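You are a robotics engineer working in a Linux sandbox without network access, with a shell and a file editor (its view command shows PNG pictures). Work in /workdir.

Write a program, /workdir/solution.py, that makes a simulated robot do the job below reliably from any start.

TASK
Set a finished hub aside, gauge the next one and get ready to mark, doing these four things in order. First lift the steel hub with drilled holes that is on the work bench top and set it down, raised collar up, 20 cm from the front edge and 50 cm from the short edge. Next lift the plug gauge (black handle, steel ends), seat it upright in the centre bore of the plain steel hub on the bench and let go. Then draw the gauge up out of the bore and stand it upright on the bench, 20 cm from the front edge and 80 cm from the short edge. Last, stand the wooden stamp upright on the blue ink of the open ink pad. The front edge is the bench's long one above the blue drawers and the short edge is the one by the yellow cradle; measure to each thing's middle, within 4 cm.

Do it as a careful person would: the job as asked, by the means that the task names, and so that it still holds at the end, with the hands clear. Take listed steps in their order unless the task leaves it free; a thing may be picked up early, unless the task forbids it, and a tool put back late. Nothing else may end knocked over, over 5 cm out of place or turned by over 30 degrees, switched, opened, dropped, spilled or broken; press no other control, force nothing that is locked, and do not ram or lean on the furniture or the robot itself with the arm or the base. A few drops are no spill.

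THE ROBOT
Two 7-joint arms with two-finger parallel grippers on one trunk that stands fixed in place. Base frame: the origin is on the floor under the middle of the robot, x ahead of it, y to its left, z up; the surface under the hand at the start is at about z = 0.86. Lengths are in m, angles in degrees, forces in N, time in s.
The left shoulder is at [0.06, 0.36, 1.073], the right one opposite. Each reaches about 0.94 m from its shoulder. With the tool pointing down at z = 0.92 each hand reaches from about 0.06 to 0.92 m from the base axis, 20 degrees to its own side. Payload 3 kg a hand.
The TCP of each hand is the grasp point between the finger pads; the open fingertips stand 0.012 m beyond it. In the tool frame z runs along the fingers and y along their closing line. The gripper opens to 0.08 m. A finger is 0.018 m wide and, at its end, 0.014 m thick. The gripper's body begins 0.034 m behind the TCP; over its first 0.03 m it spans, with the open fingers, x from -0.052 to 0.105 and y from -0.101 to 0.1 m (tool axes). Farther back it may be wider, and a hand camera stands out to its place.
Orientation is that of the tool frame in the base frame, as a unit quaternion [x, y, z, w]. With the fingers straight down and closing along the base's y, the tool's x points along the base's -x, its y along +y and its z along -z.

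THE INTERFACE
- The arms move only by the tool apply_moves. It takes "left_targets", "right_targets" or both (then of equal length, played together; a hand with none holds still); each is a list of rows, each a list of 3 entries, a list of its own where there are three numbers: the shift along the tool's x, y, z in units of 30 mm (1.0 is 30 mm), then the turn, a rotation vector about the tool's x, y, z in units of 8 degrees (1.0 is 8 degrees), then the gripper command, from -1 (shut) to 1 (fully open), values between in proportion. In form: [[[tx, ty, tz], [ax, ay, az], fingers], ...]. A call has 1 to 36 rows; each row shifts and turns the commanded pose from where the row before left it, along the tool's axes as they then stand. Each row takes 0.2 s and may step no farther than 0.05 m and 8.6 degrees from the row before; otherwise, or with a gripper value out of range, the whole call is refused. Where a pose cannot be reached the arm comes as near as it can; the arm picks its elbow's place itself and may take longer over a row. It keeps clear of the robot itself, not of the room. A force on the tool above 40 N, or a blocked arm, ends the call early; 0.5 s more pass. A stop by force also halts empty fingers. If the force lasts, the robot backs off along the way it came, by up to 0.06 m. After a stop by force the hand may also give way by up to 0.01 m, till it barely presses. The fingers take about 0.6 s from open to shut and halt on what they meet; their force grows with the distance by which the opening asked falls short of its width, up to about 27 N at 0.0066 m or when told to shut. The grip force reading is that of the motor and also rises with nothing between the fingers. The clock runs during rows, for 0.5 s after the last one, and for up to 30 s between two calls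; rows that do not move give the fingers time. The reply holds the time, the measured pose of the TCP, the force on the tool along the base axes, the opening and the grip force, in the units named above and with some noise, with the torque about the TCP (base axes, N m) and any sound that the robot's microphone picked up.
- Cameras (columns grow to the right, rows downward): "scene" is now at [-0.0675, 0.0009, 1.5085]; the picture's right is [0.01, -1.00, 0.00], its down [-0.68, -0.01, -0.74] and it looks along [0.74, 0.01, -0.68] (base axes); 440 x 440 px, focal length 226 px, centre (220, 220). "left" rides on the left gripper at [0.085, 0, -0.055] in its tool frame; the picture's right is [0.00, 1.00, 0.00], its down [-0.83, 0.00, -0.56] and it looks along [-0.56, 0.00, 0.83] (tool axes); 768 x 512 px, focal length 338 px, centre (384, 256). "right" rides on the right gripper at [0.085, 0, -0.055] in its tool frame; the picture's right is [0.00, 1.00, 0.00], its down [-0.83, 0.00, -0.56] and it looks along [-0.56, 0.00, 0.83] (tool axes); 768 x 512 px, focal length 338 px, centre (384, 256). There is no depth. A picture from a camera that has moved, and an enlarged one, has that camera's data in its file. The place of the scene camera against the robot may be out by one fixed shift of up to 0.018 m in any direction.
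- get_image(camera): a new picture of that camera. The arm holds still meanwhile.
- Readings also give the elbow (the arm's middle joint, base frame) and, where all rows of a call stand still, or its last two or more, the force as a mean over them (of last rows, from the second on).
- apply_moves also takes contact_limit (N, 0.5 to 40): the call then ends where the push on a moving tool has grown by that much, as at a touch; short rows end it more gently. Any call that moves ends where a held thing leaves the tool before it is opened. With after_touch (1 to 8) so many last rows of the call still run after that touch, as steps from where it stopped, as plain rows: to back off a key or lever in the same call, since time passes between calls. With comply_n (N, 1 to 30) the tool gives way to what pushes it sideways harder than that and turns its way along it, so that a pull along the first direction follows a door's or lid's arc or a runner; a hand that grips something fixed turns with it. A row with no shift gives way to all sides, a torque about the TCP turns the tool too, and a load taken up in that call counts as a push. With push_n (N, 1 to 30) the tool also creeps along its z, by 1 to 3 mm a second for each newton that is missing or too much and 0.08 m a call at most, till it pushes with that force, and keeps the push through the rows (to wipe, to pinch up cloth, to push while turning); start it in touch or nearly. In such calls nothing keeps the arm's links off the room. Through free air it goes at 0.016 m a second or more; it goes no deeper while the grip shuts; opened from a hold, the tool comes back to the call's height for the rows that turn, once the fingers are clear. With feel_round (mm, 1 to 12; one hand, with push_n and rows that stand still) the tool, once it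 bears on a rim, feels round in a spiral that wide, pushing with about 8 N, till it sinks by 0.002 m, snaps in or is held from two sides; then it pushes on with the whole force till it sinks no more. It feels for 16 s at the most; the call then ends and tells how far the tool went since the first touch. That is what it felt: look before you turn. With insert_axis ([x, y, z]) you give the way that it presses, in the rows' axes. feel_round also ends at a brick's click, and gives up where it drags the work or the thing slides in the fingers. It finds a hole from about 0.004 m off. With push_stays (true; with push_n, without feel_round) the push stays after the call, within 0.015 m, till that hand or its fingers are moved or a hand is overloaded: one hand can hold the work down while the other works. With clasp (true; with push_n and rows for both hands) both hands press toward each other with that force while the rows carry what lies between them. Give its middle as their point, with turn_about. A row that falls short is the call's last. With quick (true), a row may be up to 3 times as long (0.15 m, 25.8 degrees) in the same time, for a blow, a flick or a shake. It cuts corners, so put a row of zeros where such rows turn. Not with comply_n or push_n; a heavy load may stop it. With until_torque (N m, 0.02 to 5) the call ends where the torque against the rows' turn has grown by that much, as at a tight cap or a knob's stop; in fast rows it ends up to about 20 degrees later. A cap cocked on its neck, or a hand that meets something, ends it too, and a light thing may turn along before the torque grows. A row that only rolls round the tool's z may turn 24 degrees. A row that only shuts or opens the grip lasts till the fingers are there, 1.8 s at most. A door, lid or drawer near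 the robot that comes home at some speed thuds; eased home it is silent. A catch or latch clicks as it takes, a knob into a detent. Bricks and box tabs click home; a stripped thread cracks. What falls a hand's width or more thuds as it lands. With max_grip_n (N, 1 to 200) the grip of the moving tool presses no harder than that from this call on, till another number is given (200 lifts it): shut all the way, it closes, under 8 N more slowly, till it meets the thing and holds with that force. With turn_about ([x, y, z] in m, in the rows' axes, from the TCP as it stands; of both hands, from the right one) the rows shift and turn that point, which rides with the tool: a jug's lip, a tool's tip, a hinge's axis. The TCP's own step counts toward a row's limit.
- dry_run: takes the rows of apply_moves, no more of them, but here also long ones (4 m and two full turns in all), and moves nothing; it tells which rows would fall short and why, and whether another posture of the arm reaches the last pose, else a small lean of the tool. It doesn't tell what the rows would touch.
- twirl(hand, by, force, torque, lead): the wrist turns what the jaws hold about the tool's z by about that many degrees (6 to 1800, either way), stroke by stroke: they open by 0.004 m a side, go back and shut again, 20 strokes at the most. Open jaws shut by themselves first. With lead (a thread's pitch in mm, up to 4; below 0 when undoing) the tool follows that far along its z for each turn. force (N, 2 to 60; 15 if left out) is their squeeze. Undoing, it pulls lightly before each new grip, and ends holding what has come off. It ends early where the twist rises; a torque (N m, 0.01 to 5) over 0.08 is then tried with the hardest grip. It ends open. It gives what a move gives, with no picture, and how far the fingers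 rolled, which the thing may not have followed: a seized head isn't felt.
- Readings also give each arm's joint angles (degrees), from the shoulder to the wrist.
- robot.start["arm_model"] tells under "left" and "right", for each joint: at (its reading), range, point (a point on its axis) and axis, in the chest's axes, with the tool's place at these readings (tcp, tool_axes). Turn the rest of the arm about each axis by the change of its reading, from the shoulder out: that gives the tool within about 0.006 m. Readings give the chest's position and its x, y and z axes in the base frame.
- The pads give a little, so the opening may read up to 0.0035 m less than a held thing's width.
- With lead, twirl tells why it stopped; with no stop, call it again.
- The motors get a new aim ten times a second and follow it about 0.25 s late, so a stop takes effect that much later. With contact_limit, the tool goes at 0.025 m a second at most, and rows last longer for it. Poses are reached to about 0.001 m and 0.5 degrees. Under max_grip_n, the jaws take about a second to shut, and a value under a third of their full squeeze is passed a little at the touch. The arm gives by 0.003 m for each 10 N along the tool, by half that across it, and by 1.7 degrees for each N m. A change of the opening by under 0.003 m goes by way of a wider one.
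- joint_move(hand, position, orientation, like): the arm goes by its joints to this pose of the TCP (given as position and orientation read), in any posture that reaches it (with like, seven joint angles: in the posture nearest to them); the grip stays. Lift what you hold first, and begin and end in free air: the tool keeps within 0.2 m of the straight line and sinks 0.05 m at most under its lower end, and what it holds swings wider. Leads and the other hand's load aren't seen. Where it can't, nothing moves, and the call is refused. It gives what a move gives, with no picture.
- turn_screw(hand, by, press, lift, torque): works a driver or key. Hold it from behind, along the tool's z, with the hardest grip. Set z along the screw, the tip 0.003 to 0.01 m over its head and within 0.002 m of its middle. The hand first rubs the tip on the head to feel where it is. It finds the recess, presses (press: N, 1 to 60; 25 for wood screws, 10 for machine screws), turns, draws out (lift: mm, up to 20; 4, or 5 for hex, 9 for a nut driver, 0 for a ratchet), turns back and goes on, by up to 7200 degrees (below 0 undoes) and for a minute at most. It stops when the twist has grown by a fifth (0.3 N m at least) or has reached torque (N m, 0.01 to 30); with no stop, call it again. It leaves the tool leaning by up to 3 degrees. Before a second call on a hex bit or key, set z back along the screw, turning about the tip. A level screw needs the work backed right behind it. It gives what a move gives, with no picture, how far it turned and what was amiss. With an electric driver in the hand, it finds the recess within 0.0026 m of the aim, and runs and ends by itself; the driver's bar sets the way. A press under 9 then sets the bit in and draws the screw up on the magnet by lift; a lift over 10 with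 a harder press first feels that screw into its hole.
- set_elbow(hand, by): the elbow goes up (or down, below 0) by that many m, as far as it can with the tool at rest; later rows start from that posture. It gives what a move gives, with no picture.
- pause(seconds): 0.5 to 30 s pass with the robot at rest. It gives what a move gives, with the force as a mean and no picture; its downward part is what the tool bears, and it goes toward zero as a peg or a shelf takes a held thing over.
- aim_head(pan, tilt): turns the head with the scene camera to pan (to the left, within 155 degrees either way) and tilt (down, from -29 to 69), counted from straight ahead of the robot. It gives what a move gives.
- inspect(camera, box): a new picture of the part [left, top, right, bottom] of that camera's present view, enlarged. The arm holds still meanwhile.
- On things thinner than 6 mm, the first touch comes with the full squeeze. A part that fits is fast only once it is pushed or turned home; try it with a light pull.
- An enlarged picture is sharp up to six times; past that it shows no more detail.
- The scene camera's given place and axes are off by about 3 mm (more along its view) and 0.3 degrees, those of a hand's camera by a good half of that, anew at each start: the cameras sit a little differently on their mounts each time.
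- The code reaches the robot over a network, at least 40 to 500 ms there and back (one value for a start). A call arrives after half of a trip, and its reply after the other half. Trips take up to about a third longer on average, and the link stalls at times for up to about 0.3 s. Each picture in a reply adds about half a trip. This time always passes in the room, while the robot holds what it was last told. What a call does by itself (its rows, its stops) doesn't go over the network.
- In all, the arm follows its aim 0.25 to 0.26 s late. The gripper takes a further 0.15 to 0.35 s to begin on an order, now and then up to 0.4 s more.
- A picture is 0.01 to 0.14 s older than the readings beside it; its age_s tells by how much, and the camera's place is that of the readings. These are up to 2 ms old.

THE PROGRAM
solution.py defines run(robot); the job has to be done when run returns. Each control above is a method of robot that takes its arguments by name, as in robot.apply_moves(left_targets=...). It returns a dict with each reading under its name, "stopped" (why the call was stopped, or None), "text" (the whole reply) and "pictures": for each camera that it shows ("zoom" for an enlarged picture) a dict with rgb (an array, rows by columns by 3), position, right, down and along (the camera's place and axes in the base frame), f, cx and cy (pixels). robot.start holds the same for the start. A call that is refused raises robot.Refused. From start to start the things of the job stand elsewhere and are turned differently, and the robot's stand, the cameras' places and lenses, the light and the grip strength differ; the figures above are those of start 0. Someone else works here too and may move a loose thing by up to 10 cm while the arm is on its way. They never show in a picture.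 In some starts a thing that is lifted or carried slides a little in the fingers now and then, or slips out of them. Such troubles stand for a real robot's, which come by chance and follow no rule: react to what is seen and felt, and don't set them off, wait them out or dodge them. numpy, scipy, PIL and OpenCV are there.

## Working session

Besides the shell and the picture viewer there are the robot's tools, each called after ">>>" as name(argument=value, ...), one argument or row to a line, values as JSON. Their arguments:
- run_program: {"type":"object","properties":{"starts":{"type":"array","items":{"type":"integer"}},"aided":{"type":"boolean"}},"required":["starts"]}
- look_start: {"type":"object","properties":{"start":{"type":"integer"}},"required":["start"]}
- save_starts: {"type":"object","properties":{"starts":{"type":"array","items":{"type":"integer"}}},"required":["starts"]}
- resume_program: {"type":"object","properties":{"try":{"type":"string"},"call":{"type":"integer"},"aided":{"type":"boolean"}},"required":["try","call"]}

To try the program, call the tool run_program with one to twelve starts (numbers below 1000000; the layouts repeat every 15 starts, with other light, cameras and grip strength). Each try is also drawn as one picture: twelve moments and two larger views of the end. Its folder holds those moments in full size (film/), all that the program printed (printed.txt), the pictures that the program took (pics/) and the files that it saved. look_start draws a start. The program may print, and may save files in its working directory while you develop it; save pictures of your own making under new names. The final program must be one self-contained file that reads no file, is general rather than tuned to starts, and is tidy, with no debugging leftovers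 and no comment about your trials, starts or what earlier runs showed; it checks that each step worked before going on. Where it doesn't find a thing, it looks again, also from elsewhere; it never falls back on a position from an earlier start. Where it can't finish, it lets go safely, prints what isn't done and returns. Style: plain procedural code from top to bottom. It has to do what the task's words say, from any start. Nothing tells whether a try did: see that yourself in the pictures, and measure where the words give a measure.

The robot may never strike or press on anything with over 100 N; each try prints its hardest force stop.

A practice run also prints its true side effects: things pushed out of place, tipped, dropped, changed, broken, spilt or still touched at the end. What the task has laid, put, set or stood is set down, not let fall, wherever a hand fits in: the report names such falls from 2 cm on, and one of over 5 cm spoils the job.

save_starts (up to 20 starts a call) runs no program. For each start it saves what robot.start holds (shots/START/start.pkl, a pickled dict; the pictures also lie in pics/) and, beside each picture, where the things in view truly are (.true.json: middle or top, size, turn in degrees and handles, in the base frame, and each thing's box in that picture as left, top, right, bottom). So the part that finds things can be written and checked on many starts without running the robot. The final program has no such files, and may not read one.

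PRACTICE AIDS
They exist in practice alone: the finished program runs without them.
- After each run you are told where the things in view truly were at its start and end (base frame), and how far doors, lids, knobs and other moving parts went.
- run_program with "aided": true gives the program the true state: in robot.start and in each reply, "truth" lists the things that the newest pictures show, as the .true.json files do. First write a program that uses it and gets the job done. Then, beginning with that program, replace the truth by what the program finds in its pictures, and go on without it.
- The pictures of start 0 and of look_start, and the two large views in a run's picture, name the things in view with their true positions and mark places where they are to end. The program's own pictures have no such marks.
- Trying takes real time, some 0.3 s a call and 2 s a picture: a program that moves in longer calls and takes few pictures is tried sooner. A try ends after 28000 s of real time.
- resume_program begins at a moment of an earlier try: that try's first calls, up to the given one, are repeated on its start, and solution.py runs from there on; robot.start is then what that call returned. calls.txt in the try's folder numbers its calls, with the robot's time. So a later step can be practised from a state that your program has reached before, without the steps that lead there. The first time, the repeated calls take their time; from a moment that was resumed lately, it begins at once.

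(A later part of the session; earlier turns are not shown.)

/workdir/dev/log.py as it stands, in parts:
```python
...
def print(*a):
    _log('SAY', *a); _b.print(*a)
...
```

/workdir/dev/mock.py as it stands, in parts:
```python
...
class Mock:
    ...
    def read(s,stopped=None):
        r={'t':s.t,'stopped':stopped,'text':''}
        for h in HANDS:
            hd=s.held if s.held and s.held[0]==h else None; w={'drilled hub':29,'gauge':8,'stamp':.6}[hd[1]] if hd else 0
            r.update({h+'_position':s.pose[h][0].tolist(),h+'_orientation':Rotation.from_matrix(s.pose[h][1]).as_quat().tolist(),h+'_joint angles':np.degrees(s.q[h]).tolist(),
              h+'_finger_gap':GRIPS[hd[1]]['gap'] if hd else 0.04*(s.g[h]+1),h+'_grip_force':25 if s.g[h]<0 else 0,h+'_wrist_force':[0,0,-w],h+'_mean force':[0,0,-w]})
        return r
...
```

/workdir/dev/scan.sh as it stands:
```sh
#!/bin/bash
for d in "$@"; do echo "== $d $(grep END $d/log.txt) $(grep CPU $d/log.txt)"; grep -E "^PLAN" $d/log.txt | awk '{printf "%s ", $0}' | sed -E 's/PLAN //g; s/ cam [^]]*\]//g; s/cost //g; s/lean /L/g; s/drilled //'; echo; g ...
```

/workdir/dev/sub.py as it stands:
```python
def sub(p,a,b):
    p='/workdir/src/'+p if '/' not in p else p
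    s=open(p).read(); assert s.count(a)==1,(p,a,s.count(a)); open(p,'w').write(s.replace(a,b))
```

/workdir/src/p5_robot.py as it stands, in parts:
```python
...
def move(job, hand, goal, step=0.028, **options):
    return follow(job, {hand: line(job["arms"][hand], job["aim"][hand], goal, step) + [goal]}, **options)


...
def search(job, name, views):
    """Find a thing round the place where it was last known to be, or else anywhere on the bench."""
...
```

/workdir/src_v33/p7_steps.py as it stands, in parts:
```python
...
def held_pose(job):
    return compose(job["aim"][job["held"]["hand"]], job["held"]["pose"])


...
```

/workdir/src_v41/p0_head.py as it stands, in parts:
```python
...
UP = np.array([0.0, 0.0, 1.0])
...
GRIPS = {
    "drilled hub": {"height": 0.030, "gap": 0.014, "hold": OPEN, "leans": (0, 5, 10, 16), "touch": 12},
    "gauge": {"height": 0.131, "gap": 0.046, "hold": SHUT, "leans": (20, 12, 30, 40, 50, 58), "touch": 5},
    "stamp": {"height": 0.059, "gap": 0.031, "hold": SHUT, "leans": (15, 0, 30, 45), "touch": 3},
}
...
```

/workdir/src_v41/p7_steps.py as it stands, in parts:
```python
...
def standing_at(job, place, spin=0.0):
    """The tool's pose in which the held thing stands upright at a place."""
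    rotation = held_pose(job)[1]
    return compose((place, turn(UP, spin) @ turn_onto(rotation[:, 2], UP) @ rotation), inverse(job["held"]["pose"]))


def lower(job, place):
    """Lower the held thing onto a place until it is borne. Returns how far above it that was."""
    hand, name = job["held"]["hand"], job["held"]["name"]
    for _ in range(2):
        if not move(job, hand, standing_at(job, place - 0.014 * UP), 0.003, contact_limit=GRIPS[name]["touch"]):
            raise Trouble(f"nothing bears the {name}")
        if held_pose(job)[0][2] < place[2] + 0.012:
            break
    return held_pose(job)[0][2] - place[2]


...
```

```bash
cd /workdir; python - <<'E'
exec(open('dev/sub.py').read())
sub('p7_steps.py','''    """Lower the held thing onto a place until it is borne. Returns how far above it that was."""
    hand, name = job["held"]["hand"], job["held"]["name"]
    for _ in range(2):
        if not move(job, hand, standing_at(job, place - 0.014 * UP), 0.003, contact_limit=GRIPS[name]["touch"]):
''','''    """Lower the held thing onto a place, slowly at the end, until it is borne. Returns how far above it that was."""
    hand, name = job["held"]["hand"], job["held"]["name"]
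    if held_pose(job)[0][2] > place[2] + 0.02:
        move(job, hand, standing_at(job, place + 0.018 * UP), 0.004, contact_limit=GRIPS[name]["touch"])
    for _ in range(2):
        if not move(job, hand, standing_at(job, place - 0.014 * UP), 0.001, contact_limit=GRIPS[name]["touch"]):
''')
E
awk 'length > 120 {print FILENAME": "FNR": "length}' src/*.py; python dev/mock.py 10 | tail -2; dev/scan.sh runs/043_* | grep -v "^   #.*l n=1[69]\|^   #.*r n=1[69]" | cut -c1-200; dev/build.sh
```

```text
All four steps are done.
  t 208 calls 79 cpu 20
== runs/043_start64 END t 437.8 calls 161 pics 47 CPU 121 MB 321
hub left 0.6 L0 drilled hub right 0.0 L0 gauge right 0.0 L20 gauge right 0.0 L20 gauge right 0.0 L20 stamp right 3.1 L15 
   #30 t=97.8 l n=24 12 [472.7 269.3 891.1] F[-5.6  0.6 -3.9] gap 15.2 N0 STOP stopped in row 16 (left hand): the force on the tool passed i
SAY Trying to set the drilled hub aside: stopped in row 16 (left hand): the force on the tool passed its limit at 40 N (the readings are fro
  BORE [ 701.4 -246.9  860. ] err 
== runs/043_start65 END t 268.8 calls 114 pics 35 CPU 83 MB 299
hub left 0.0 L0 gauge left 0.0 L20 gauge left 0.0 L20 gauge left 0.0 L20 stamp right 1.4 L15 
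  BORE [ 716.9 -120.7  860. ] err 
== runs/043_start66 END t 378.8 calls 141 pics 47 CPU 148 MB 306
hub left 0.0 L0 gauge right 0.4 L20 gauge right 0.4 L20 gauge right 0.0 L20 stamp right 0.7 L15 stamp right 0.6 L15 
  BORE [ 814.1 -182.1  860. ] err 
   #87 t=238.6 r n=30  [ 539.5 -346.7  951.6] F[0.  0.2 0.6] gap 0.0 N23 STOP stopped in row 24 (right hand): the held thing left the tool; 
SAY Trying to stand the stamp on the ink: the stamp is not in the fingers
== runs/043_start67 END t 369.1 calls 155 pics 47 CPU 148 MB 306
hub left 0.2 L0 drilled hub right 0.0 L0 gauge left 0.0 L20 gauge left 0.0 L20 gauge left 0.0 L20 stamp left 0.7 L15 
   #30 t=82.6 l n=24 12 [470.4 267.6 891.2] F[-5.2  1.1 -6. ] gap 13.8 N0 STOP stopped in row 16 (left hand): the force on the tool passed i
SAY Trying to set the drilled hub aside: stopped in row 16 (left hand): the force on the tool passed its limit at 40 N (the readings are fro
  BORE [707.  -69.1 860. ] err 
== runs/043_start68 END t 262.5 calls 112 pics 35 CPU 83 MB 312
hub left 0.0 L0 gauge right 0.4 L20 gauge right 0.4 L20 gauge right 0.4 L20 stamp right 0.8 L15 
  BORE [ 733.5 -323.3  860. ] err 
== runs/043_start69 END t 287.2 calls 115 pics 35 CPU 87 MB 321
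hub left 0.0 L0 gauge right 0.0 L20 gauge right 0.0 L20 gauge right 0.0 L20 stamp left 0.0 L15 
  BORE [ 873.7 -152.1  860. ] err 
== runs/043_start70 END t 295.7 calls 128 pics 39 CPU 82 MB 302
hub left 0.0 L0 gauge None gauge left 3.3 L50 gauge right 0.9 L20 gauge right 0.4 L20 stamp right 0.7 L15 
   JM left 135.9 [0.38, 0.5602, 1.25] [2.8, -36.1, -24.4, 123.0, -14.0, 90.6, -17.2] t: 135.9
  BORE [ 852.8 -200.   860. ] err 
== runs/043_start71 END t 313.4 calls 117 pics 35 CPU 108 MB 301
hub left 0.3 L0 gauge left 0.0 L20 gauge left 0.0 L20 gauge left 0.0 L20 stamp right 2.2 L15 
  BORE [763.3 155.9 860. ] err 
1782 solution.py
```

>>> run_program(
  starts=[72,73,74,75,76,77,78,79],
  aided=false,
)

```text
start 72: the program ran to its end; ended at 488 s after 172 calls; force stops 0; side effects: none; picture: runs/044_start72/film.png
truly, at the start (base frame, m): drilled steel hub middle [0.724, 0.408, 0.877], turned -34.0 degrees; work bench top [0.74, -0.3, 0.86], turned -90.0 degrees; bore plug gauge middle [0.796, 0.166, 0.93], turned 68.0 degrees; hub bore top [0.783, -0.012, 0.86], turned 62.0 degrees; rubber stamp middle [0.402, -0.105, 0.899], turned -79.0 degrees; ink pad top [0.571, -0.404, 0.874], turned 18.0 degrees; ink pad middle [0.56, -0.369, 0.868], turned 18.0 degrees; plain steel hub middle [0.783, -0.012, 0.877], turned 102.0 degrees; left bench drawer middle [0.491, 0.2, 0.731], slid to 0.0 (shut 0.0, open 0.34)
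truly, at the end (base frame, m): drilled steel hub middle [0.523, 0.27, 0.877], turned -34.0 degrees; work bench top [0.74, -0.3, 0.86], turned -90.0 degrees; bore plug gauge middle [0.519, -0.032, 0.93], turned 66.0 degrees; hub bore top [0.783, -0.012, 0.86], turned 62.0 degrees; rubber stamp middle [0.57, -0.4, 0.913], turned -158.0 degrees; ink pad top [0.571, -0.404, 0.874], turned 18.0 degrees
truly, parts that move: left bench drawer slides from 0 (shut) to 340 (open) mm: 0 at the start, 0 to 0 on the way, 0 at the end; small spray bottle trigger turns from 0 (shut) to 20 (open) degrees: -0 at the start, -0 to -0 on the way, -0 at the end; right bench drawer slides from 0 (shut) to 340 (open) mm: 0 at the start, 0 to 0 on the way, 0 at the end; feeder index button slides from 0 (shut) to 4 (open) mm: -0 at the start, -0 to -0 on the way, -0 at the end; mark button slides from 0 (shut) to 4 (open) mm: -0 at the start, -0 to -0 on the way, -0 at the end
Trying to seat the gauge in the plain hub: the gauge is not in the fingers
Trying to stand the gauge on the bench: the gauge is not in the fingers
All four steps are done.

start 73: the program ran to its end; ended at 326 s after 117 calls; force stops 0; side effects: none; picture: runs/044_start73/film.png
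truly, at the start (base frame, m): drilled steel hub middle [0.704, 0.16, 0.877], turned 166.0 degrees; work bench top [0.69, -0.25, 0.86], turned -90.0 degrees; bore plug gauge middle [0.606, -0.028, 0.93], turned 167.0 degrees; hub bore top [0.779, -0.257, 0.86], turned -37.0 degrees; rubber stamp middle [0.617, -0.259, 0.899], turned 105.0 degrees; ink pad top [0.362, -0.344, 0.874], turned -74.0 degrees; ink pad middle [0.397, -0.334, 0.868], turned -74.0 degrees; plain steel hub middle [0.779, -0.257, 0.877], turned 3.0 degrees; small spray bottle trigger middle [0.911, 0.02, 1.04], turned to -0.0 degrees (shut 0.0, open 20.0); left bench drawer middle [0.441, 0.25, 0.731], slid to 0.0 (shut 0.0, open 0.34)
truly, at the end (base frame, m): drilled steel hub middle [0.473, 0.32, 0.877], turned 166.0 degrees; work bench top [0.69, -0.25, 0.86], turned -90.0 degrees; bore plug gauge middle [0.471, 0.02, 0.93], turned 166.0 degrees; hub bore top [0.779, -0.257, 0.86], turned -37.0 degrees; rubber stamp middle [0.359, -0.345, 0.913], turned 105.0 degrees; ink pad top [0.362, -0.344, 0.874], turned -74.0 degrees; ink pad middle [0.397, -0.334, 0.868], turned -74.0 degrees; feeder index button middle [0.675, -0.645, 0.93], slid to -0.0 (shut 0.0, open 0.004)
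truly, parts that move: small spray bottle trigger turns from 0 (shut) to 20 (open) degrees: -0 at the start, -0 to -0 on the way, -0 at the end; left bench drawer slides from 0 (shut) to 340 (open) mm: 0 at the start, 0 to 0 on the way, 0 at the end; feeder index button slides from 0 (shut) to 4 (open) mm: -0 at the start, -0 to -0 on the way, -0 at the end; right bench drawer slides from 0 (shut) to 340 (open) mm: 0 at the start, 0 to 0 on the way, 0 at the end
All four steps are done.

start 74: the program ran to its end; ended at 304 s after 118 calls; force stops 0; side effects: none; picture: runs/044_start74/film.png
truly, at the start (base frame, m): drilled steel hub middle [0.645, 0.223, 0.877], turned -58.0 degrees; work bench top [0.79, -0.25, 0.86], turned -90.0 degrees; bore plug gauge middle [0.875, 0.076, 0.93], turned -148.0 degrees; hub bore top [0.711, -0.24, 0.86], turned -93.0 degrees; rubber stamp middle [0.513, -0.12, 0.899], turned 54.0 degrees; ink pad top [0.469, -0.401, 0.874], turned 56.0 degrees; ink pad middle [0.439, -0.381, 0.868], turned 56.0 degrees; plain steel hub middle [0.711, -0.24, 0.877], turned -53.0 degrees; left bench drawer middle [0.541, 0.25, 0.731], slid to 0.0 (shut 0.0, open 0.34)
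truly, at the end (base frame, m): drilled steel hub middle [0.57, 0.319, 0.877], turned -58.0 degrees; work bench top [0.79, -0.25, 0.86], turned -90.0 degrees; bore plug gauge middle [0.57, 0.018, 0.93], turned -163.0 degrees; hub bore top [0.711, -0.24, 0.86], turned -93.0 degrees; rubber stamp middle [0.472, -0.403, 0.913], turned 56.0 degrees; ink pad top [0.469, -0.401, 0.874], turned 56.0 degrees; ink pad middle [0.439, -0.381, 0.868], turned 56.0 degrees
truly, parts that move: left bench drawer slides from 0 (shut) to 340 (open) mm: 0 at the start, 0 to 0 on the way, 0 at the end; small spray bottle trigger turns from 0 (shut) to 20 (open) degrees: -0 at the start, -0 to -0 on the way, -0 at the end; right bench drawer slides from 0 (shut) to 340 (open) mm: 0 at the start, 0 to 0 on the way, 0 at the end; feeder index button slides from 0 (shut) to 4 (open) mm: -0 at the start, -0 to -0 on the way, -0 at the end; mark button slides from 0 (shut) to 4 (open) mm: -0 at the start, -0 to -0 on the way, -0 at the end
All four steps are done.

start 75: the program ran to its end; ended at 411 s after 150 calls; force stops 0; side effects: none; picture: runs/044_start75/film.png
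truly, at the start (base frame, m): drilled steel hub middle [0.75, 0.333, 0.877], turned 69.0 degrees; work bench top [0.69, -0.25, 0.86], turned -90.0 degrees; bore plug gauge middle [0.824, 0.102, 0.93], turned 59.0 degrees; hub bore top [0.653, -0.084, 0.86], turned 131.0 degrees; rubber stamp middle [0.468, -0.107, 0.899], turned 14.0 degrees; ink pad top [0.493, -0.527, 0.874], turned -48.0 degrees; plain steel hub middle [0.653, -0.084, 0.877], turned 171.0 degrees; small spray bottle trigger middle [0.911, 0.02, 1.04], turned to -0.0 degrees (shut 0.0, open 20.0); ink pad middle [0.52, -0.503, 0.868], turned -48.0 degrees; wire brush middle [0.94, 0.27, 0.88], turned -87.0 degrees
truly, at the end (base frame, m): drilled steel hub middle [0.472, 0.315, 0.877], turned 68.0 degrees; work bench top [0.69, -0.25, 0.86], turned -90.0 degrees; bore plug gauge middle [0.471, 0.016, 0.93], turned 58.0 degrees; hub bore top [0.653, -0.084, 0.86], turned 131.0 degrees; rubber stamp middle [0.498, -0.528, 0.913], turned 133.0 degrees; ink pad top [0.493, -0.527, 0.874], turned -48.0 degrees; ink pad middle [0.52, -0.503, 0.868], turned -48.0 degrees; feeder index button middle [0.675, -0.645, 0.93], slid to -0.0 (shut 0.0, open 0.004)
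truly, parts that move: small spray bottle trigger turns from 0 (shut) to 20 (open) degrees: -0 at the start, -0 to -0 on the way, -0 at the end; feeder index button slides from 0 (shut) to 4 (open) mm: -0 at the start, -0 to -0 on the way, -0 at the end; left bench drawer slides from 0 (shut) to 340 (open) mm: 0 at the start, 0 to 0 on the way, 0 at the end; right bench drawer slides from 0 (shut) to 340 (open) mm: 0 at the start, 0 to 0 on the way, 0 at the end; fixture clamp switch turns from 0 (shut) to 90 (open) degrees: 0 at the start, 0 to 0 on the way, 0 at the end; main switch turns from 0 (shut) to 90 (open) degrees: 90 at the start, 90 to 90 on the way, 90 at the end
Trying to stand the stamp on the ink: the stamp is not in the fingers
All four steps are done.

start 76: the program ran to its end; ended at 312 s after 114 calls; force stops 0; side effects: none; picture: runs/044_start76/film.png
truly, at the start (base frame, m): drilled steel hub middle [0.736, 0.253, 0.877], turned -172.0 degrees; work bench top [0.79, -0.3, 0.86], turned -90.0 degrees; bore plug gauge middle [0.786, 0.044, 0.93], turned -93.0 degrees; hub bore top [0.753, -0.224, 0.86], turned 64.0 degrees; rubber stamp middle [0.555, -0.226, 0.899], turned 116.0 degrees; ink pad top [0.496, -0.422, 0.874], turned -21.0 degrees; ink pad middle [0.509, -0.388, 0.868], turned -21.0 degrees; plain steel hub middle [0.753, -0.224, 0.877], turned 104.0 degrees; left bench drawer middle [0.541, 0.2, 0.731], slid to 0.0 (shut 0.0, open 0.34)
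truly, at the end (base frame, m): drilled steel hub middle [0.57, 0.269, 0.877], turned -172.0 degrees; work bench top [0.79, -0.3, 0.86], turned -90.0 degrees; bore plug gauge middle [0.567, -0.032, 0.93], turned -94.0 degrees; hub bore top [0.753, -0.224, 0.86], turned 64.0 degrees; rubber stamp middle [0.494, -0.423, 0.913], turned 159.0 degrees; ink pad top [0.496, -0.422, 0.874], turned -21.0 degrees; ink pad middle [0.509, -0.388, 0.868], turned -21.0 degrees
truly, parts that move: left bench drawer slides from 0 (shut) to 340 (open) mm: 0 at the start, 0 to 0 on the way, 0 at the end; small spray bottle trigger turns from 0 (shut) to 20 (open) degrees: -0 at the start, -0 to -0 on the way, -0 at the end; right bench drawer slides from 0 (shut) to 340 (open) mm: 0 at the start, 0 to 0 on the way, 0 at the end
All four steps are done.

start 77: the program ran to its end; ended at 361 s after 146 calls; force stops 0; side effects: none; picture: runs/044_start77/film.png
truly, at the start (base frame, m): drilled steel hub middle [0.657, 0.223, 0.877], turned 36.0 degrees; work bench top [0.64, -0.25, 0.86], turned -90.0 degrees; bore plug gauge middle [0.888, -0.098, 0.93], turned -170.0 degrees; hub bore top [0.653, -0.14, 0.86], turned 16.0 degrees; rubber stamp middle [0.338, -0.24, 0.899], turned -26.0 degrees; ink pad top [0.356, -0.374, 0.874], turned -121.0 degrees; plain steel hub middle [0.653, -0.14, 0.877], turned 56.0 degrees; ink pad middle [0.387, -0.392, 0.868], turned -121.0 degrees; left bench drawer middle [0.391, 0.25, 0.731], slid to 0.0 (shut 0.0, open 0.34); small spray bottle trigger middle [0.861, 0.02, 1.04], turned to -0.0 degrees (shut 0.0, open 20.0); small spray bottle middle [0.89, 0.01, 0.972], turned -20.0 degrees
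truly, at the end (base frame, m): drilled steel hub middle [0.421, 0.322, 0.877], turned 36.0 degrees; work bench top [0.64, -0.25, 0.86], turned -90.0 degrees; bore plug gauge middle [0.419, 0.021, 0.93], turned -171.0 degrees; hub bore top [0.653, -0.14, 0.86], turned 16.0 degrees; rubber stamp middle [0.358, -0.373, 0.913], turned 62.0 degrees; ink pad top [0.356, -0.374, 0.874], turned -121.0 degrees; feeder index button middle [0.625, -0.645, 0.93], slid to -0.0 (shut 0.0, open 0.004); ink pad middle [0.387, -0.392, 0.868], turned -121.0 degrees; mark button middle [0.625, -0.718, 0.93], slid to -0.0 (shut 0.0, open 0.004)
truly, parts that move: left bench drawer slides from 0 (shut) to 340 (open) mm: 0 at the start, 0 to 0 on the way, 0 at the end; small spray bottle trigger turns from 0 (shut) to 20 (open) degrees: -0 at the start, -0 to -0 on the way, -0 at the end; feeder index button slides from 0 (shut) to 4 (open) mm: -0 at the start, -0 to -0 on the way, -0 at the end; mark button slides from 0 (shut) to 4 (open) mm: -0 at the start, -0 to -0 on the way, -0 at the end; right bench drawer slides from 0 (shut) to 340 (open) mm: 0 at the start, 0 to 0 on the way, 0 at the end
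Trying to seat the gauge in the plain hub: the gauge is not in the fingers
All four steps are done.

start 78: the program ran to its end; ended at 328 s after 113 calls; force stops 0; side effects: none; picture: runs/044_start78/film.png
truly, at the start (base frame, m): drilled steel hub middle [0.848, 0.31, 0.877], turned 163.0 degrees; work bench top [0.79, -0.25, 0.86], turned -90.0 degrees; bore plug gauge middle [0.63, 0.1, 0.93], turned 108.0 degrees; hub bore top [0.798, -0.013, 0.86], turned -37.0 degrees; rubber stamp middle [0.418, -0.103, 0.899], turned 98.0 degrees; ink pad top [0.658, -0.375, 0.874], turned 112.0 degrees; ink pad middle [0.625, -0.389, 0.868], turned 112.0 degrees; left bench drawer middle [0.541, 0.25, 0.731], slid to 0.0 (shut 0.0, open 0.34); plain steel hub middle [0.798, -0.013, 0.877], turned 3.0 degrees; right bench drawer middle [0.541, -0.47, 0.731], slid to 0.0 (shut 0.0, open 0.34)
truly, at the end (base frame, m): drilled steel hub middle [0.572, 0.318, 0.877], turned 163.0 degrees; work bench top [0.79, -0.25, 0.86], turned -90.0 degrees; bore plug gauge middle [0.573, 0.022, 0.93], turned 108.0 degrees; hub bore top [0.798, -0.013, 0.86], turned -37.0 degrees; rubber stamp middle [0.658, -0.375, 0.913], turned 112.0 degrees; ink pad top [0.658, -0.375, 0.874], turned 112.0 degrees
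truly, parts that move: left bench drawer slides from 0 (shut) to 340 (open) mm: 0 at the start, 0 to 0 on the way, 0 at the end; right bench drawer slides from 0 (shut) to 340 (open) mm: 0 at the start, 0 to 0 on the way, 0 at the end; small spray bottle trigger turns from 0 (shut) to 20 (open) degrees: -0 at the start, -0 to -0 on the way, -0 at the end; feeder index button slides from 0 (shut) to 4 (open) mm: -0 at the start, -0 to -0 on the way, -0 at the end; mark button slides from 0 (shut) to 4 (open) mm: -0 at the start, -0 to -0 on the way, -0 at the end; reset button slides from 0 (shut) to 4 (open) mm: -0 at the start, -0 to -0 on the way, -0 at the end
All four steps are done.

start 79: the program ran to its end; ended at 321 s after 117 calls; force stops 0; side effects: none; picture: runs/044_start79/film.png
truly, at the start (base frame, m): drilled steel hub middle [0.715, 0.107, 0.877], turned -144.0 degrees; work bench top [0.69, -0.3, 0.86], turned -90.0 degrees; bore plug gauge middle [0.529, 0.099, 0.93], turned 7.0 degrees; hub bore top [0.7, -0.247, 0.86], turned -126.0 degrees; rubber stamp middle [0.421, -0.172, 0.899], turned 111.0 degrees; ink pad top [0.599, -0.42, 0.874], turned 156.0 degrees; ink pad middle [0.584, -0.453, 0.868], turned 156.0 degrees; plain steel hub middle [0.7, -0.247, 0.877], turned -86.0 degrees; left bench drawer middle [0.441, 0.2, 0.731], slid to 0.0 (shut 0.0, open 0.34); small spray bottle trigger middle [0.911, -0.03, 1.04], turned to -0.0 degrees (shut 0.0, open 20.0)
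truly, at the end (base frame, m): drilled steel hub middle [0.468, 0.271, 0.877], turned -143.0 degrees; work bench top [0.69, -0.3, 0.86], turned -90.0 degrees; bore plug gauge middle [0.469, -0.031, 0.93], turned 7.0 degrees; hub bore top [0.7, -0.247, 0.86], turned -126.0 degrees; rubber stamp middle [0.595, -0.418, 0.913], turned -24.0 degrees; ink pad top [0.599, -0.42, 0.874], turned 156.0 degrees
truly, parts that move: left bench drawer slides from 0 (shut) to 340 (open) mm: 0 at the start, 0 to 0 on the way, 0 at the end; small spray bottle trigger turns from 0 (shut) to 20 (open) degrees: -0 at the start, -0 to -0 on the way, -0 at the end; right bench drawer slides from 0 (shut) to 340 (open) mm: 0 at the start, 0 to 0 on the way, 0 at the end; feeder index button slides from 0 (shut) to 4 (open) mm: -0 at the start, -0 to -0 on the way, -0 at the end; mark button slides from 0 (shut) to 4 (open) mm: -0 at the start, -0 to -0 on the way, -0 at the end
All four steps are done.
```

```bash
cd /workdir; dev/scan.sh runs/044_* | cut -c1-200; grep -h " 12 \[" runs/044_*/log.txt | cut -c1-120 | grep TOUCH
```

```text
== runs/044_start72 END t 488.0 calls 172 pics 59 CPU 195 MB 306
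hub left 0.0 L0 gauge left 0.0 L20 gauge left 0.0 L20 gauge left 0.0 L20 gauge left 0.0 L20 gauge left 0.0 L20 gauge left 0.0 L20 stamp right 2.7 L15 
   #45 t=134.3 l n=7  [ 794.   166.8 1036. ] F[ 0.5 -0.4  0.4] gap 0.0 N28 STOP stopped in row 7 (left hand): the held thing left the tool; 
SAY Trying to seat the gauge in the plain hub: the gauge is not in the fingers
  BORE [783.  -12.5 860. ] err 
   #96 t=265.0 l n=6  P14.3 C [ 784.4  -13.  1026.9] F[ 0.   0.4 -3.1] gap 0.1 N24 STOP stopped in row 6 (left hand): the held thing left th
SAY Trying to stand the gauge on the bench: the gauge is not in the fingers
   #82 t=237.4 l n=16 8 C [783.5 -12.6 992.2] F[ 0.4  0.9 -4.8] gap 46.2 N36 TOUCH15 
== runs/044_start73 END t 326.2 calls 117 pics 35 CPU 128 MB 298
hub left 0.3 L0 gauge right 0.0 L20 gauge right 0.0 L20 gauge right 0.0 L20 stamp left 0.0 L15 
  BORE [ 779.5 -257.4  860. ] err 
   #54 t=166.2 r n=16 8 C [ 777.9 -258.6 1007.9] F[ 0.9  0.3 -6.5] gap 45.8 N29 TOUCH9 
   #55 t=170.7 r n=19  P10 [ 778.5 -258.   999.5] F[-0.4  0.1 -7.6] gap 45.8 N29  
   #56 t=175.1 r n=19  P10 [ 778.  -257.6  991.4] F[ 1.4 -0.4 -7.3] gap 45.8 N29  
== runs/044_start74 END t 303.8 calls 118 pics 35 CPU 122 MB 311
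hub left 0.0 L0 gauge left 2.0 L30 gauge left 2.0 L30 gauge right 0.0 L20 stamp right 1.2 L15 
  BORE [ 709.4 -241.1  860. ] err 
   #53 t=140.9 l n=16 8 C [ 707.9 -240.3 1025.3] F[-0.3 -1.  -5. ] gap 46.1 N27 TOUCH6 
   #57 t=148.4 l n=16 8 C [ 710.4 -239.8  991.4] F[ 0.4  0.  -3.3] gap 46.1 N26 TOUCH15 
== runs/044_start75 END t 411.1 calls 150 pics 47 CPU 145 MB 313
hub left 0.3 L0 gauge left 0.0 L20 gauge left 0.0 L20 gauge left 0.0 L20 stamp right 1.6 L15 stamp right 1.3 L15 
  BORE [652.5 -85.1 860. ] err 
   #95 t=255.8 r n=34  [ 496.4 -153.8  948.8] F[-0.3 -0.1 -0.5] gap 0.2 N25 STOP stopped in row 12 (right hand): the held thing left the too
SAY Trying to stand the stamp on the ink: the stamp is not in the fingers
   #53 t=168.9 l n=16 8 C [ 650.   -84.2 1024. ] F[ 1.8 -0.5 -4.3] gap 45.9 N35 TOUCH6 
   #57 t=175.4 l n=16 8 C [652.2 -83.7 994.4] F[ -1.3   0.1 -15.5] gap 45.9 N35 TOUCH12 
   #58 t=179.9 l n=19  P10 [652.4 -83.9 990.1] F[ 0.  -2.3  1.2] gap 45.9 N35  
== runs/044_start76 END t 312.4 calls 114 pics 35 CPU 133 MB 333
hub left 0.0 L0 gauge right 0.0 L20 gauge right 0.0 L20 gauge right 0.0 L20 stamp right 0.5 L15 
  BORE [ 752.9 -223.9  860. ] err 
   #54 t=172.6 r n=16 8 C [ 753.7 -223.5  995.2] F[ 0.  -0.6 -8.6] gap 45.9 N36 TOUCH12 
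   #55 t=177.0 r n=19  P10 [ 754.2 -223.5  991.2] F[1.2 0.5 3.6] gap 45.9 N36  
== runs/044_start77 END t 360.6 calls 146 pics 47 CPU 138 MB 312
hub left 1.5 L0 gauge right 1.7 L30 gauge right 1.7 L30 gauge right 1.7 L30 gauge right 1.7 L30 gauge right 0.0 L20 stamp left 1.0 L15 
   #46 t=118.3 r n=7  [ 888.3  -96.6 1036.9] F[ 0.6 -0.2  0.6] gap 0.0 N26 STOP stopped in row 7 (right hand): the held thing left the tool;
SAY Trying to seat the gauge in the plain hub: the gauge is not in the fingers
  BORE [ 653.2 -138.4  860. ] err 
   #83 t=208.3 r n=16 8 C [ 655.  -138.1 1008.4] F[-1.3 -0.1 -6.5] gap 46.2 N33 TOUCH10 
   #84 t=212.7 r n=19  P10 [ 654.6 -139.2  998.1] F[-2.2 -0.4 -5.7] gap 46.2 N33  
   #85 t=217.0 r n=19  P10 [ 654.  -139.5  991.1] F[-1.2  0.4  0.7] gap 46.2 N33  
== runs/044_start78 END t 327.7 calls 113 pics 35 CPU 114 MB 304
hub left 0.5 L0 gauge left 0.0 L20 gauge left 0.0 L20 gauge left 0.0 L20 stamp right 1.5 L15 
  BORE [798.2 -13.6 860. ] err 
   #53 t=166.2 l n=16 8 C [797.4 -13.3 991.6] F[ 0.1  0.9 -4.7] gap 46.0 N39 TOUCH14 
== runs/044_start79 END t 320.8 calls 117 pics 35 CPU 139 MB 297
hub left 0.6 L0 gauge right 0.0 L20 gauge right 0.0 L20 gauge right 0.0 L20 stamp right 3.2 L15 
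  BORE [ 700.4 -246.6  860. ] err 
   #54 t=169.3 r n=16 8 C [ 701.2 -246.5 1003.7] F[-1.9  0.9 -6.6] gap 46.4 N40 TOUCH11 
   #55 t=173.7 r n=19  P10 [ 700.3 -246.4  996.6] F[ 2.3  0.8 -8.1] gap 46.4 N40  
   #31 t=98.7 l n=34 12 [523.1 269.7 889.3] F[-2.  -0.2 -4.3] gap 14.7 N0 TOUCH13 
   #31 t=88.9 l n=34 12 [473.6 319.9 890. ] F[-7.4  0.6 -3.8] gap 14.0 N0 TOUCH23 
   #31 t=86.3 l n=34 12 [570.5 318.9 891.8] F[-6.5 -0.9 -5.9] gap 14.1 N0 TOUCH19 
   #31 t=114.2 l n=34 12 [472.3 315.4 890.4] F[-3.1  0.8 -1.9] gap 17.1 N0 TOUCH22 
   #31 t=93.0 l n=34 12 [569.2 269.1 889.6] F[-5.1  0.7 -6. ] gap 16.2 N0 TOUCH23 
   #31 t=85.5 l n=34 12 [421.1 322.3 890.4] F[-4.2  1.5 -5.1] gap 14.2 N0 TOUCH17 
   #31 t=107.9 l n=34 12 [572.2 318.1 891. ] F[-0.9  0.2  1.7] gap 15.2 N0 TOUCH24 
   #31 t=91.3 l n=34 12 [467.3 270.8 889.5] F[-4.3  2.2 -5.6] gap 15.2 N0 TOUCH22 
```

```bash
cd /workdir; grep -H "HELD" runs/039*/log.txt runs/04*/log.txt | python -c "
import sys,re,numpy as np
R=[]
for l in sys.stdin:
    m=re.search(r'runs/(\S+)/log.txt: +HELD (v\d+) (\w+) shift \[(.*?)\] tilt ([\d.]+)',l); s=np.array(m[4].split(),float); R.append((np.linalg.norm(s),m[1],m[2],m[3],s,m[5]))
for n in ('gauge','stamp'):
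    for r in sorted([r for r in R if r[3]==n],key=lambda r:-r[0])[:6]: print(r[1:])
"; grep -h -E "gap (1|2)[0-9]\.[0-9] N[1-9][0-9]" runs/039*/log.txt runs/04*/log.txt | sed -E 's/.*gap ([0-9.]+) .*/\1/' | sort -n | uniq -c | head; grep -h -E "gap (1|2)[0-9]\.[0-9] N0" runs/039*/log.txt runs/04*/log.txt | sed -E 's/.*gap ([0-9]+).*/\1/' | sort -n | uniq -c
```

```text
('043_start65', 'v20', 'gauge', array([-0.8,  1. , -7.8]), '0.1')
('041_start55', 'v16', 'gauge', array([ 1.6, -0.4, -7. ]), '0.1')
('039_start35', 'v20', 'gauge', array([0.6, 0.1, 3.4]), '2.4')
('041_start54', 'v32', 'gauge', array([ 2.6, -0.7, -0.4]), '0.2')
('042_start63', 'v20', 'gauge', array([-0.5, -0.5,  2.3]), '1.7')
('043_start70', 'v16', 'gauge', array([ 2.2,  0.4, -0.3]), '0.1')
('041_start54', 'v36', 'stamp', array([  0.2,   0. , -20.2]), '0.3')
('039_start36', 'v36', 'stamp', array([-19. ,   3. ,   3.6]), '19.1')
('042_start62', 'v24', 'stamp', array([-0. , -0. , -2.7]), '0.3')
('039_start29', 'v25', 'stamp', array([ 0., -0.,  0.]), '0.1')
('039_start30', 'v24', 'stamp', array([0., 0., 0.]), '0.4')
('039_start35', 'v24', 'stamp', array([0., 0., 0.]), '0.4')
      3 26.3
      6 29.3
      5 29.4
      8 29.5
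     26 29.6
     19 29.7
     19 29.8
     49 29.9
     37 13
    123 14
     30 15
     40 16
     60 17
```

```bash
cd /workdir; grep -B6 -A12 "HELD v36 stamp" runs/041_start54/log.txt | cut -c1-150;  grep -B3 -A9 "HELD v20 gauge" runs/043_start65/log.txt | cut -c1-150
```

```text
  SEE v34 stamp [ 0.6335 -0.2485  0.86  ] moved 1.2 score 1.01 err 
   #111 t=325.2 l n=5  [ 626.2 -238.8  961.3] F[0.7 0.2 0.4] gap 80.2 N0  
  SEE v35 stamp [ 0.6338 -0.249   0.86  ] moved 0.6 score 1.01 err 
   #113 t=333.1 l n=9 8 [ 634.1 -250.   920.1] F[-0.1  0.5  0. ] gap 80.2 N0  
   #114 t=335.1 l n=1  [ 634.2 -250.   920.5] F[ 0.2 -0.3 -0.1] gap 30.0 N30  
   #116 t=341.0 l n=12  [ 504.9 -236.8  954.4] F[-0.3  0.2 -0.6] gap 26.3 N31  
  HELD v36 stamp shift [  0.2   0.  -20.2] tilt 0.3 err  None
  SEE v36 ink [ 0.5038 -0.234   0.874 ] moved 2.0 score 0.62 err 
   #118 t=350.0 l n=4  [ 506.  -235.1  974.5] F[ 0.1 -0.2 -0.2] gap 26.3 N31  
   #119 t=353.0 l n=12 3 [ 504.6 -234.8  954.5] F[ 1.   0.9 -0.1] gap 26.3 N31 TOUCH8 
   #120 t=355.2 l n=1  [ 504.3 -234.3  954.3] F[ 0.3 -0.2  0.3] gap 79.7 N0  
   #121 t=356.9 l n=2  [ 504.4 -234.3  954.3] F[-0.2  0.2  0.2] gap 79.7 N0  
   #122 t=360.5 l n=13  [ 488.7 -215.6 1066.5] F[-0.5  0.6 -0.3] gap 79.7 N0  
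  SEE v37 stamp [ 0.5041 -0.2329  0.874 ] moved 1.2 score 0.97 err 
  SEE v37 ink [ 0.503 -0.232  0.874] moved 2.2 score 0.65 err 
   #124 t=377.1 l n=33  [ 380.4  559.7 1248. ] F[-0.4  0.   1.3] gap 79.7 N0  
SURVEY {'drilled hub': ([0.568, 0.371], 1.0, 0.51), 'plain hub': ([0.872, -0.148], 1.0, 0.45), 'gauge': ([0.569, 0.07], 1.0, np.float64(1.48)), 'stamp
   #140 t=431.9 l n=11  [ 381.2  559.3 1248.1] F[ 0.2  0.2 -0.1] gap 79.7 N0  
   #141 t=436.9 r n=19  [ 377.3 -559.7 1248.2] F[ 0.2 -0.8  0. ] gap 79.5 N0  
   #67 t=157.3 l n=6  P12.7 C [ 717.1 -121.8 1037. ] F[-0.1  0.1 -8.2] gap 46.0 N31  
   #68 t=158.3 l n=2  [ 717.9 -120.6 1039.1] F[ 0.3  0.  -7. ] gap 46.0 N31  
   #70 t=162.9 l n=18  [ 520.8   18.  1017.5] F[ 0.4 -0.4 -8.4] gap 46.0 N31  
  HELD v20 gauge shift [-0.8  1.  -7.8] tilt 0.1 err  None
   #72 t=165.1 l n=2  [ 522.6   17.1 1024.7] F[ 0.2 -0.7 -8.8] gap 46.0 N31  
   #73 t=167.9 l n=15 5 [ 521.3   17.6 1000.6] F[-0.1 -0.7 -6.3] gap 46.0 N31 TOUCH11 
   #74 t=169.1 l n=1  [ 521.4   17.5 1000.8] F[-0.   0.2 -1.2] gap 79.9 N0  
   #75 t=170.1 l n=2  [ 521.3   17.6 1000.5] F[ 0.2 -0.1  0. ] gap 79.9 N0  
   #76 t=173.5 l n=14  [ 492.    39.3 1115.8] F[-0.3  0.   0. ] gap 79.9 N0  
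  SEE v21 gauge [0.5207 0.02   0.86  ] moved 2.1 score 1.61 err 
   #78 t=181.0 l n=23  [ 380.4  560.2 1247.4] F[ 0.2  0.  -0.3] gap 79.9 N0  
PLAN stamp right cost 1.4 lean 15 cam -153 q[ 20   6   8 143  -2  17   2]
   #80 t=186.6 r n=24  [ 502.8 -130.1 1017.4] F[0.4 0.  0.1] gap 80.1 N0  
```

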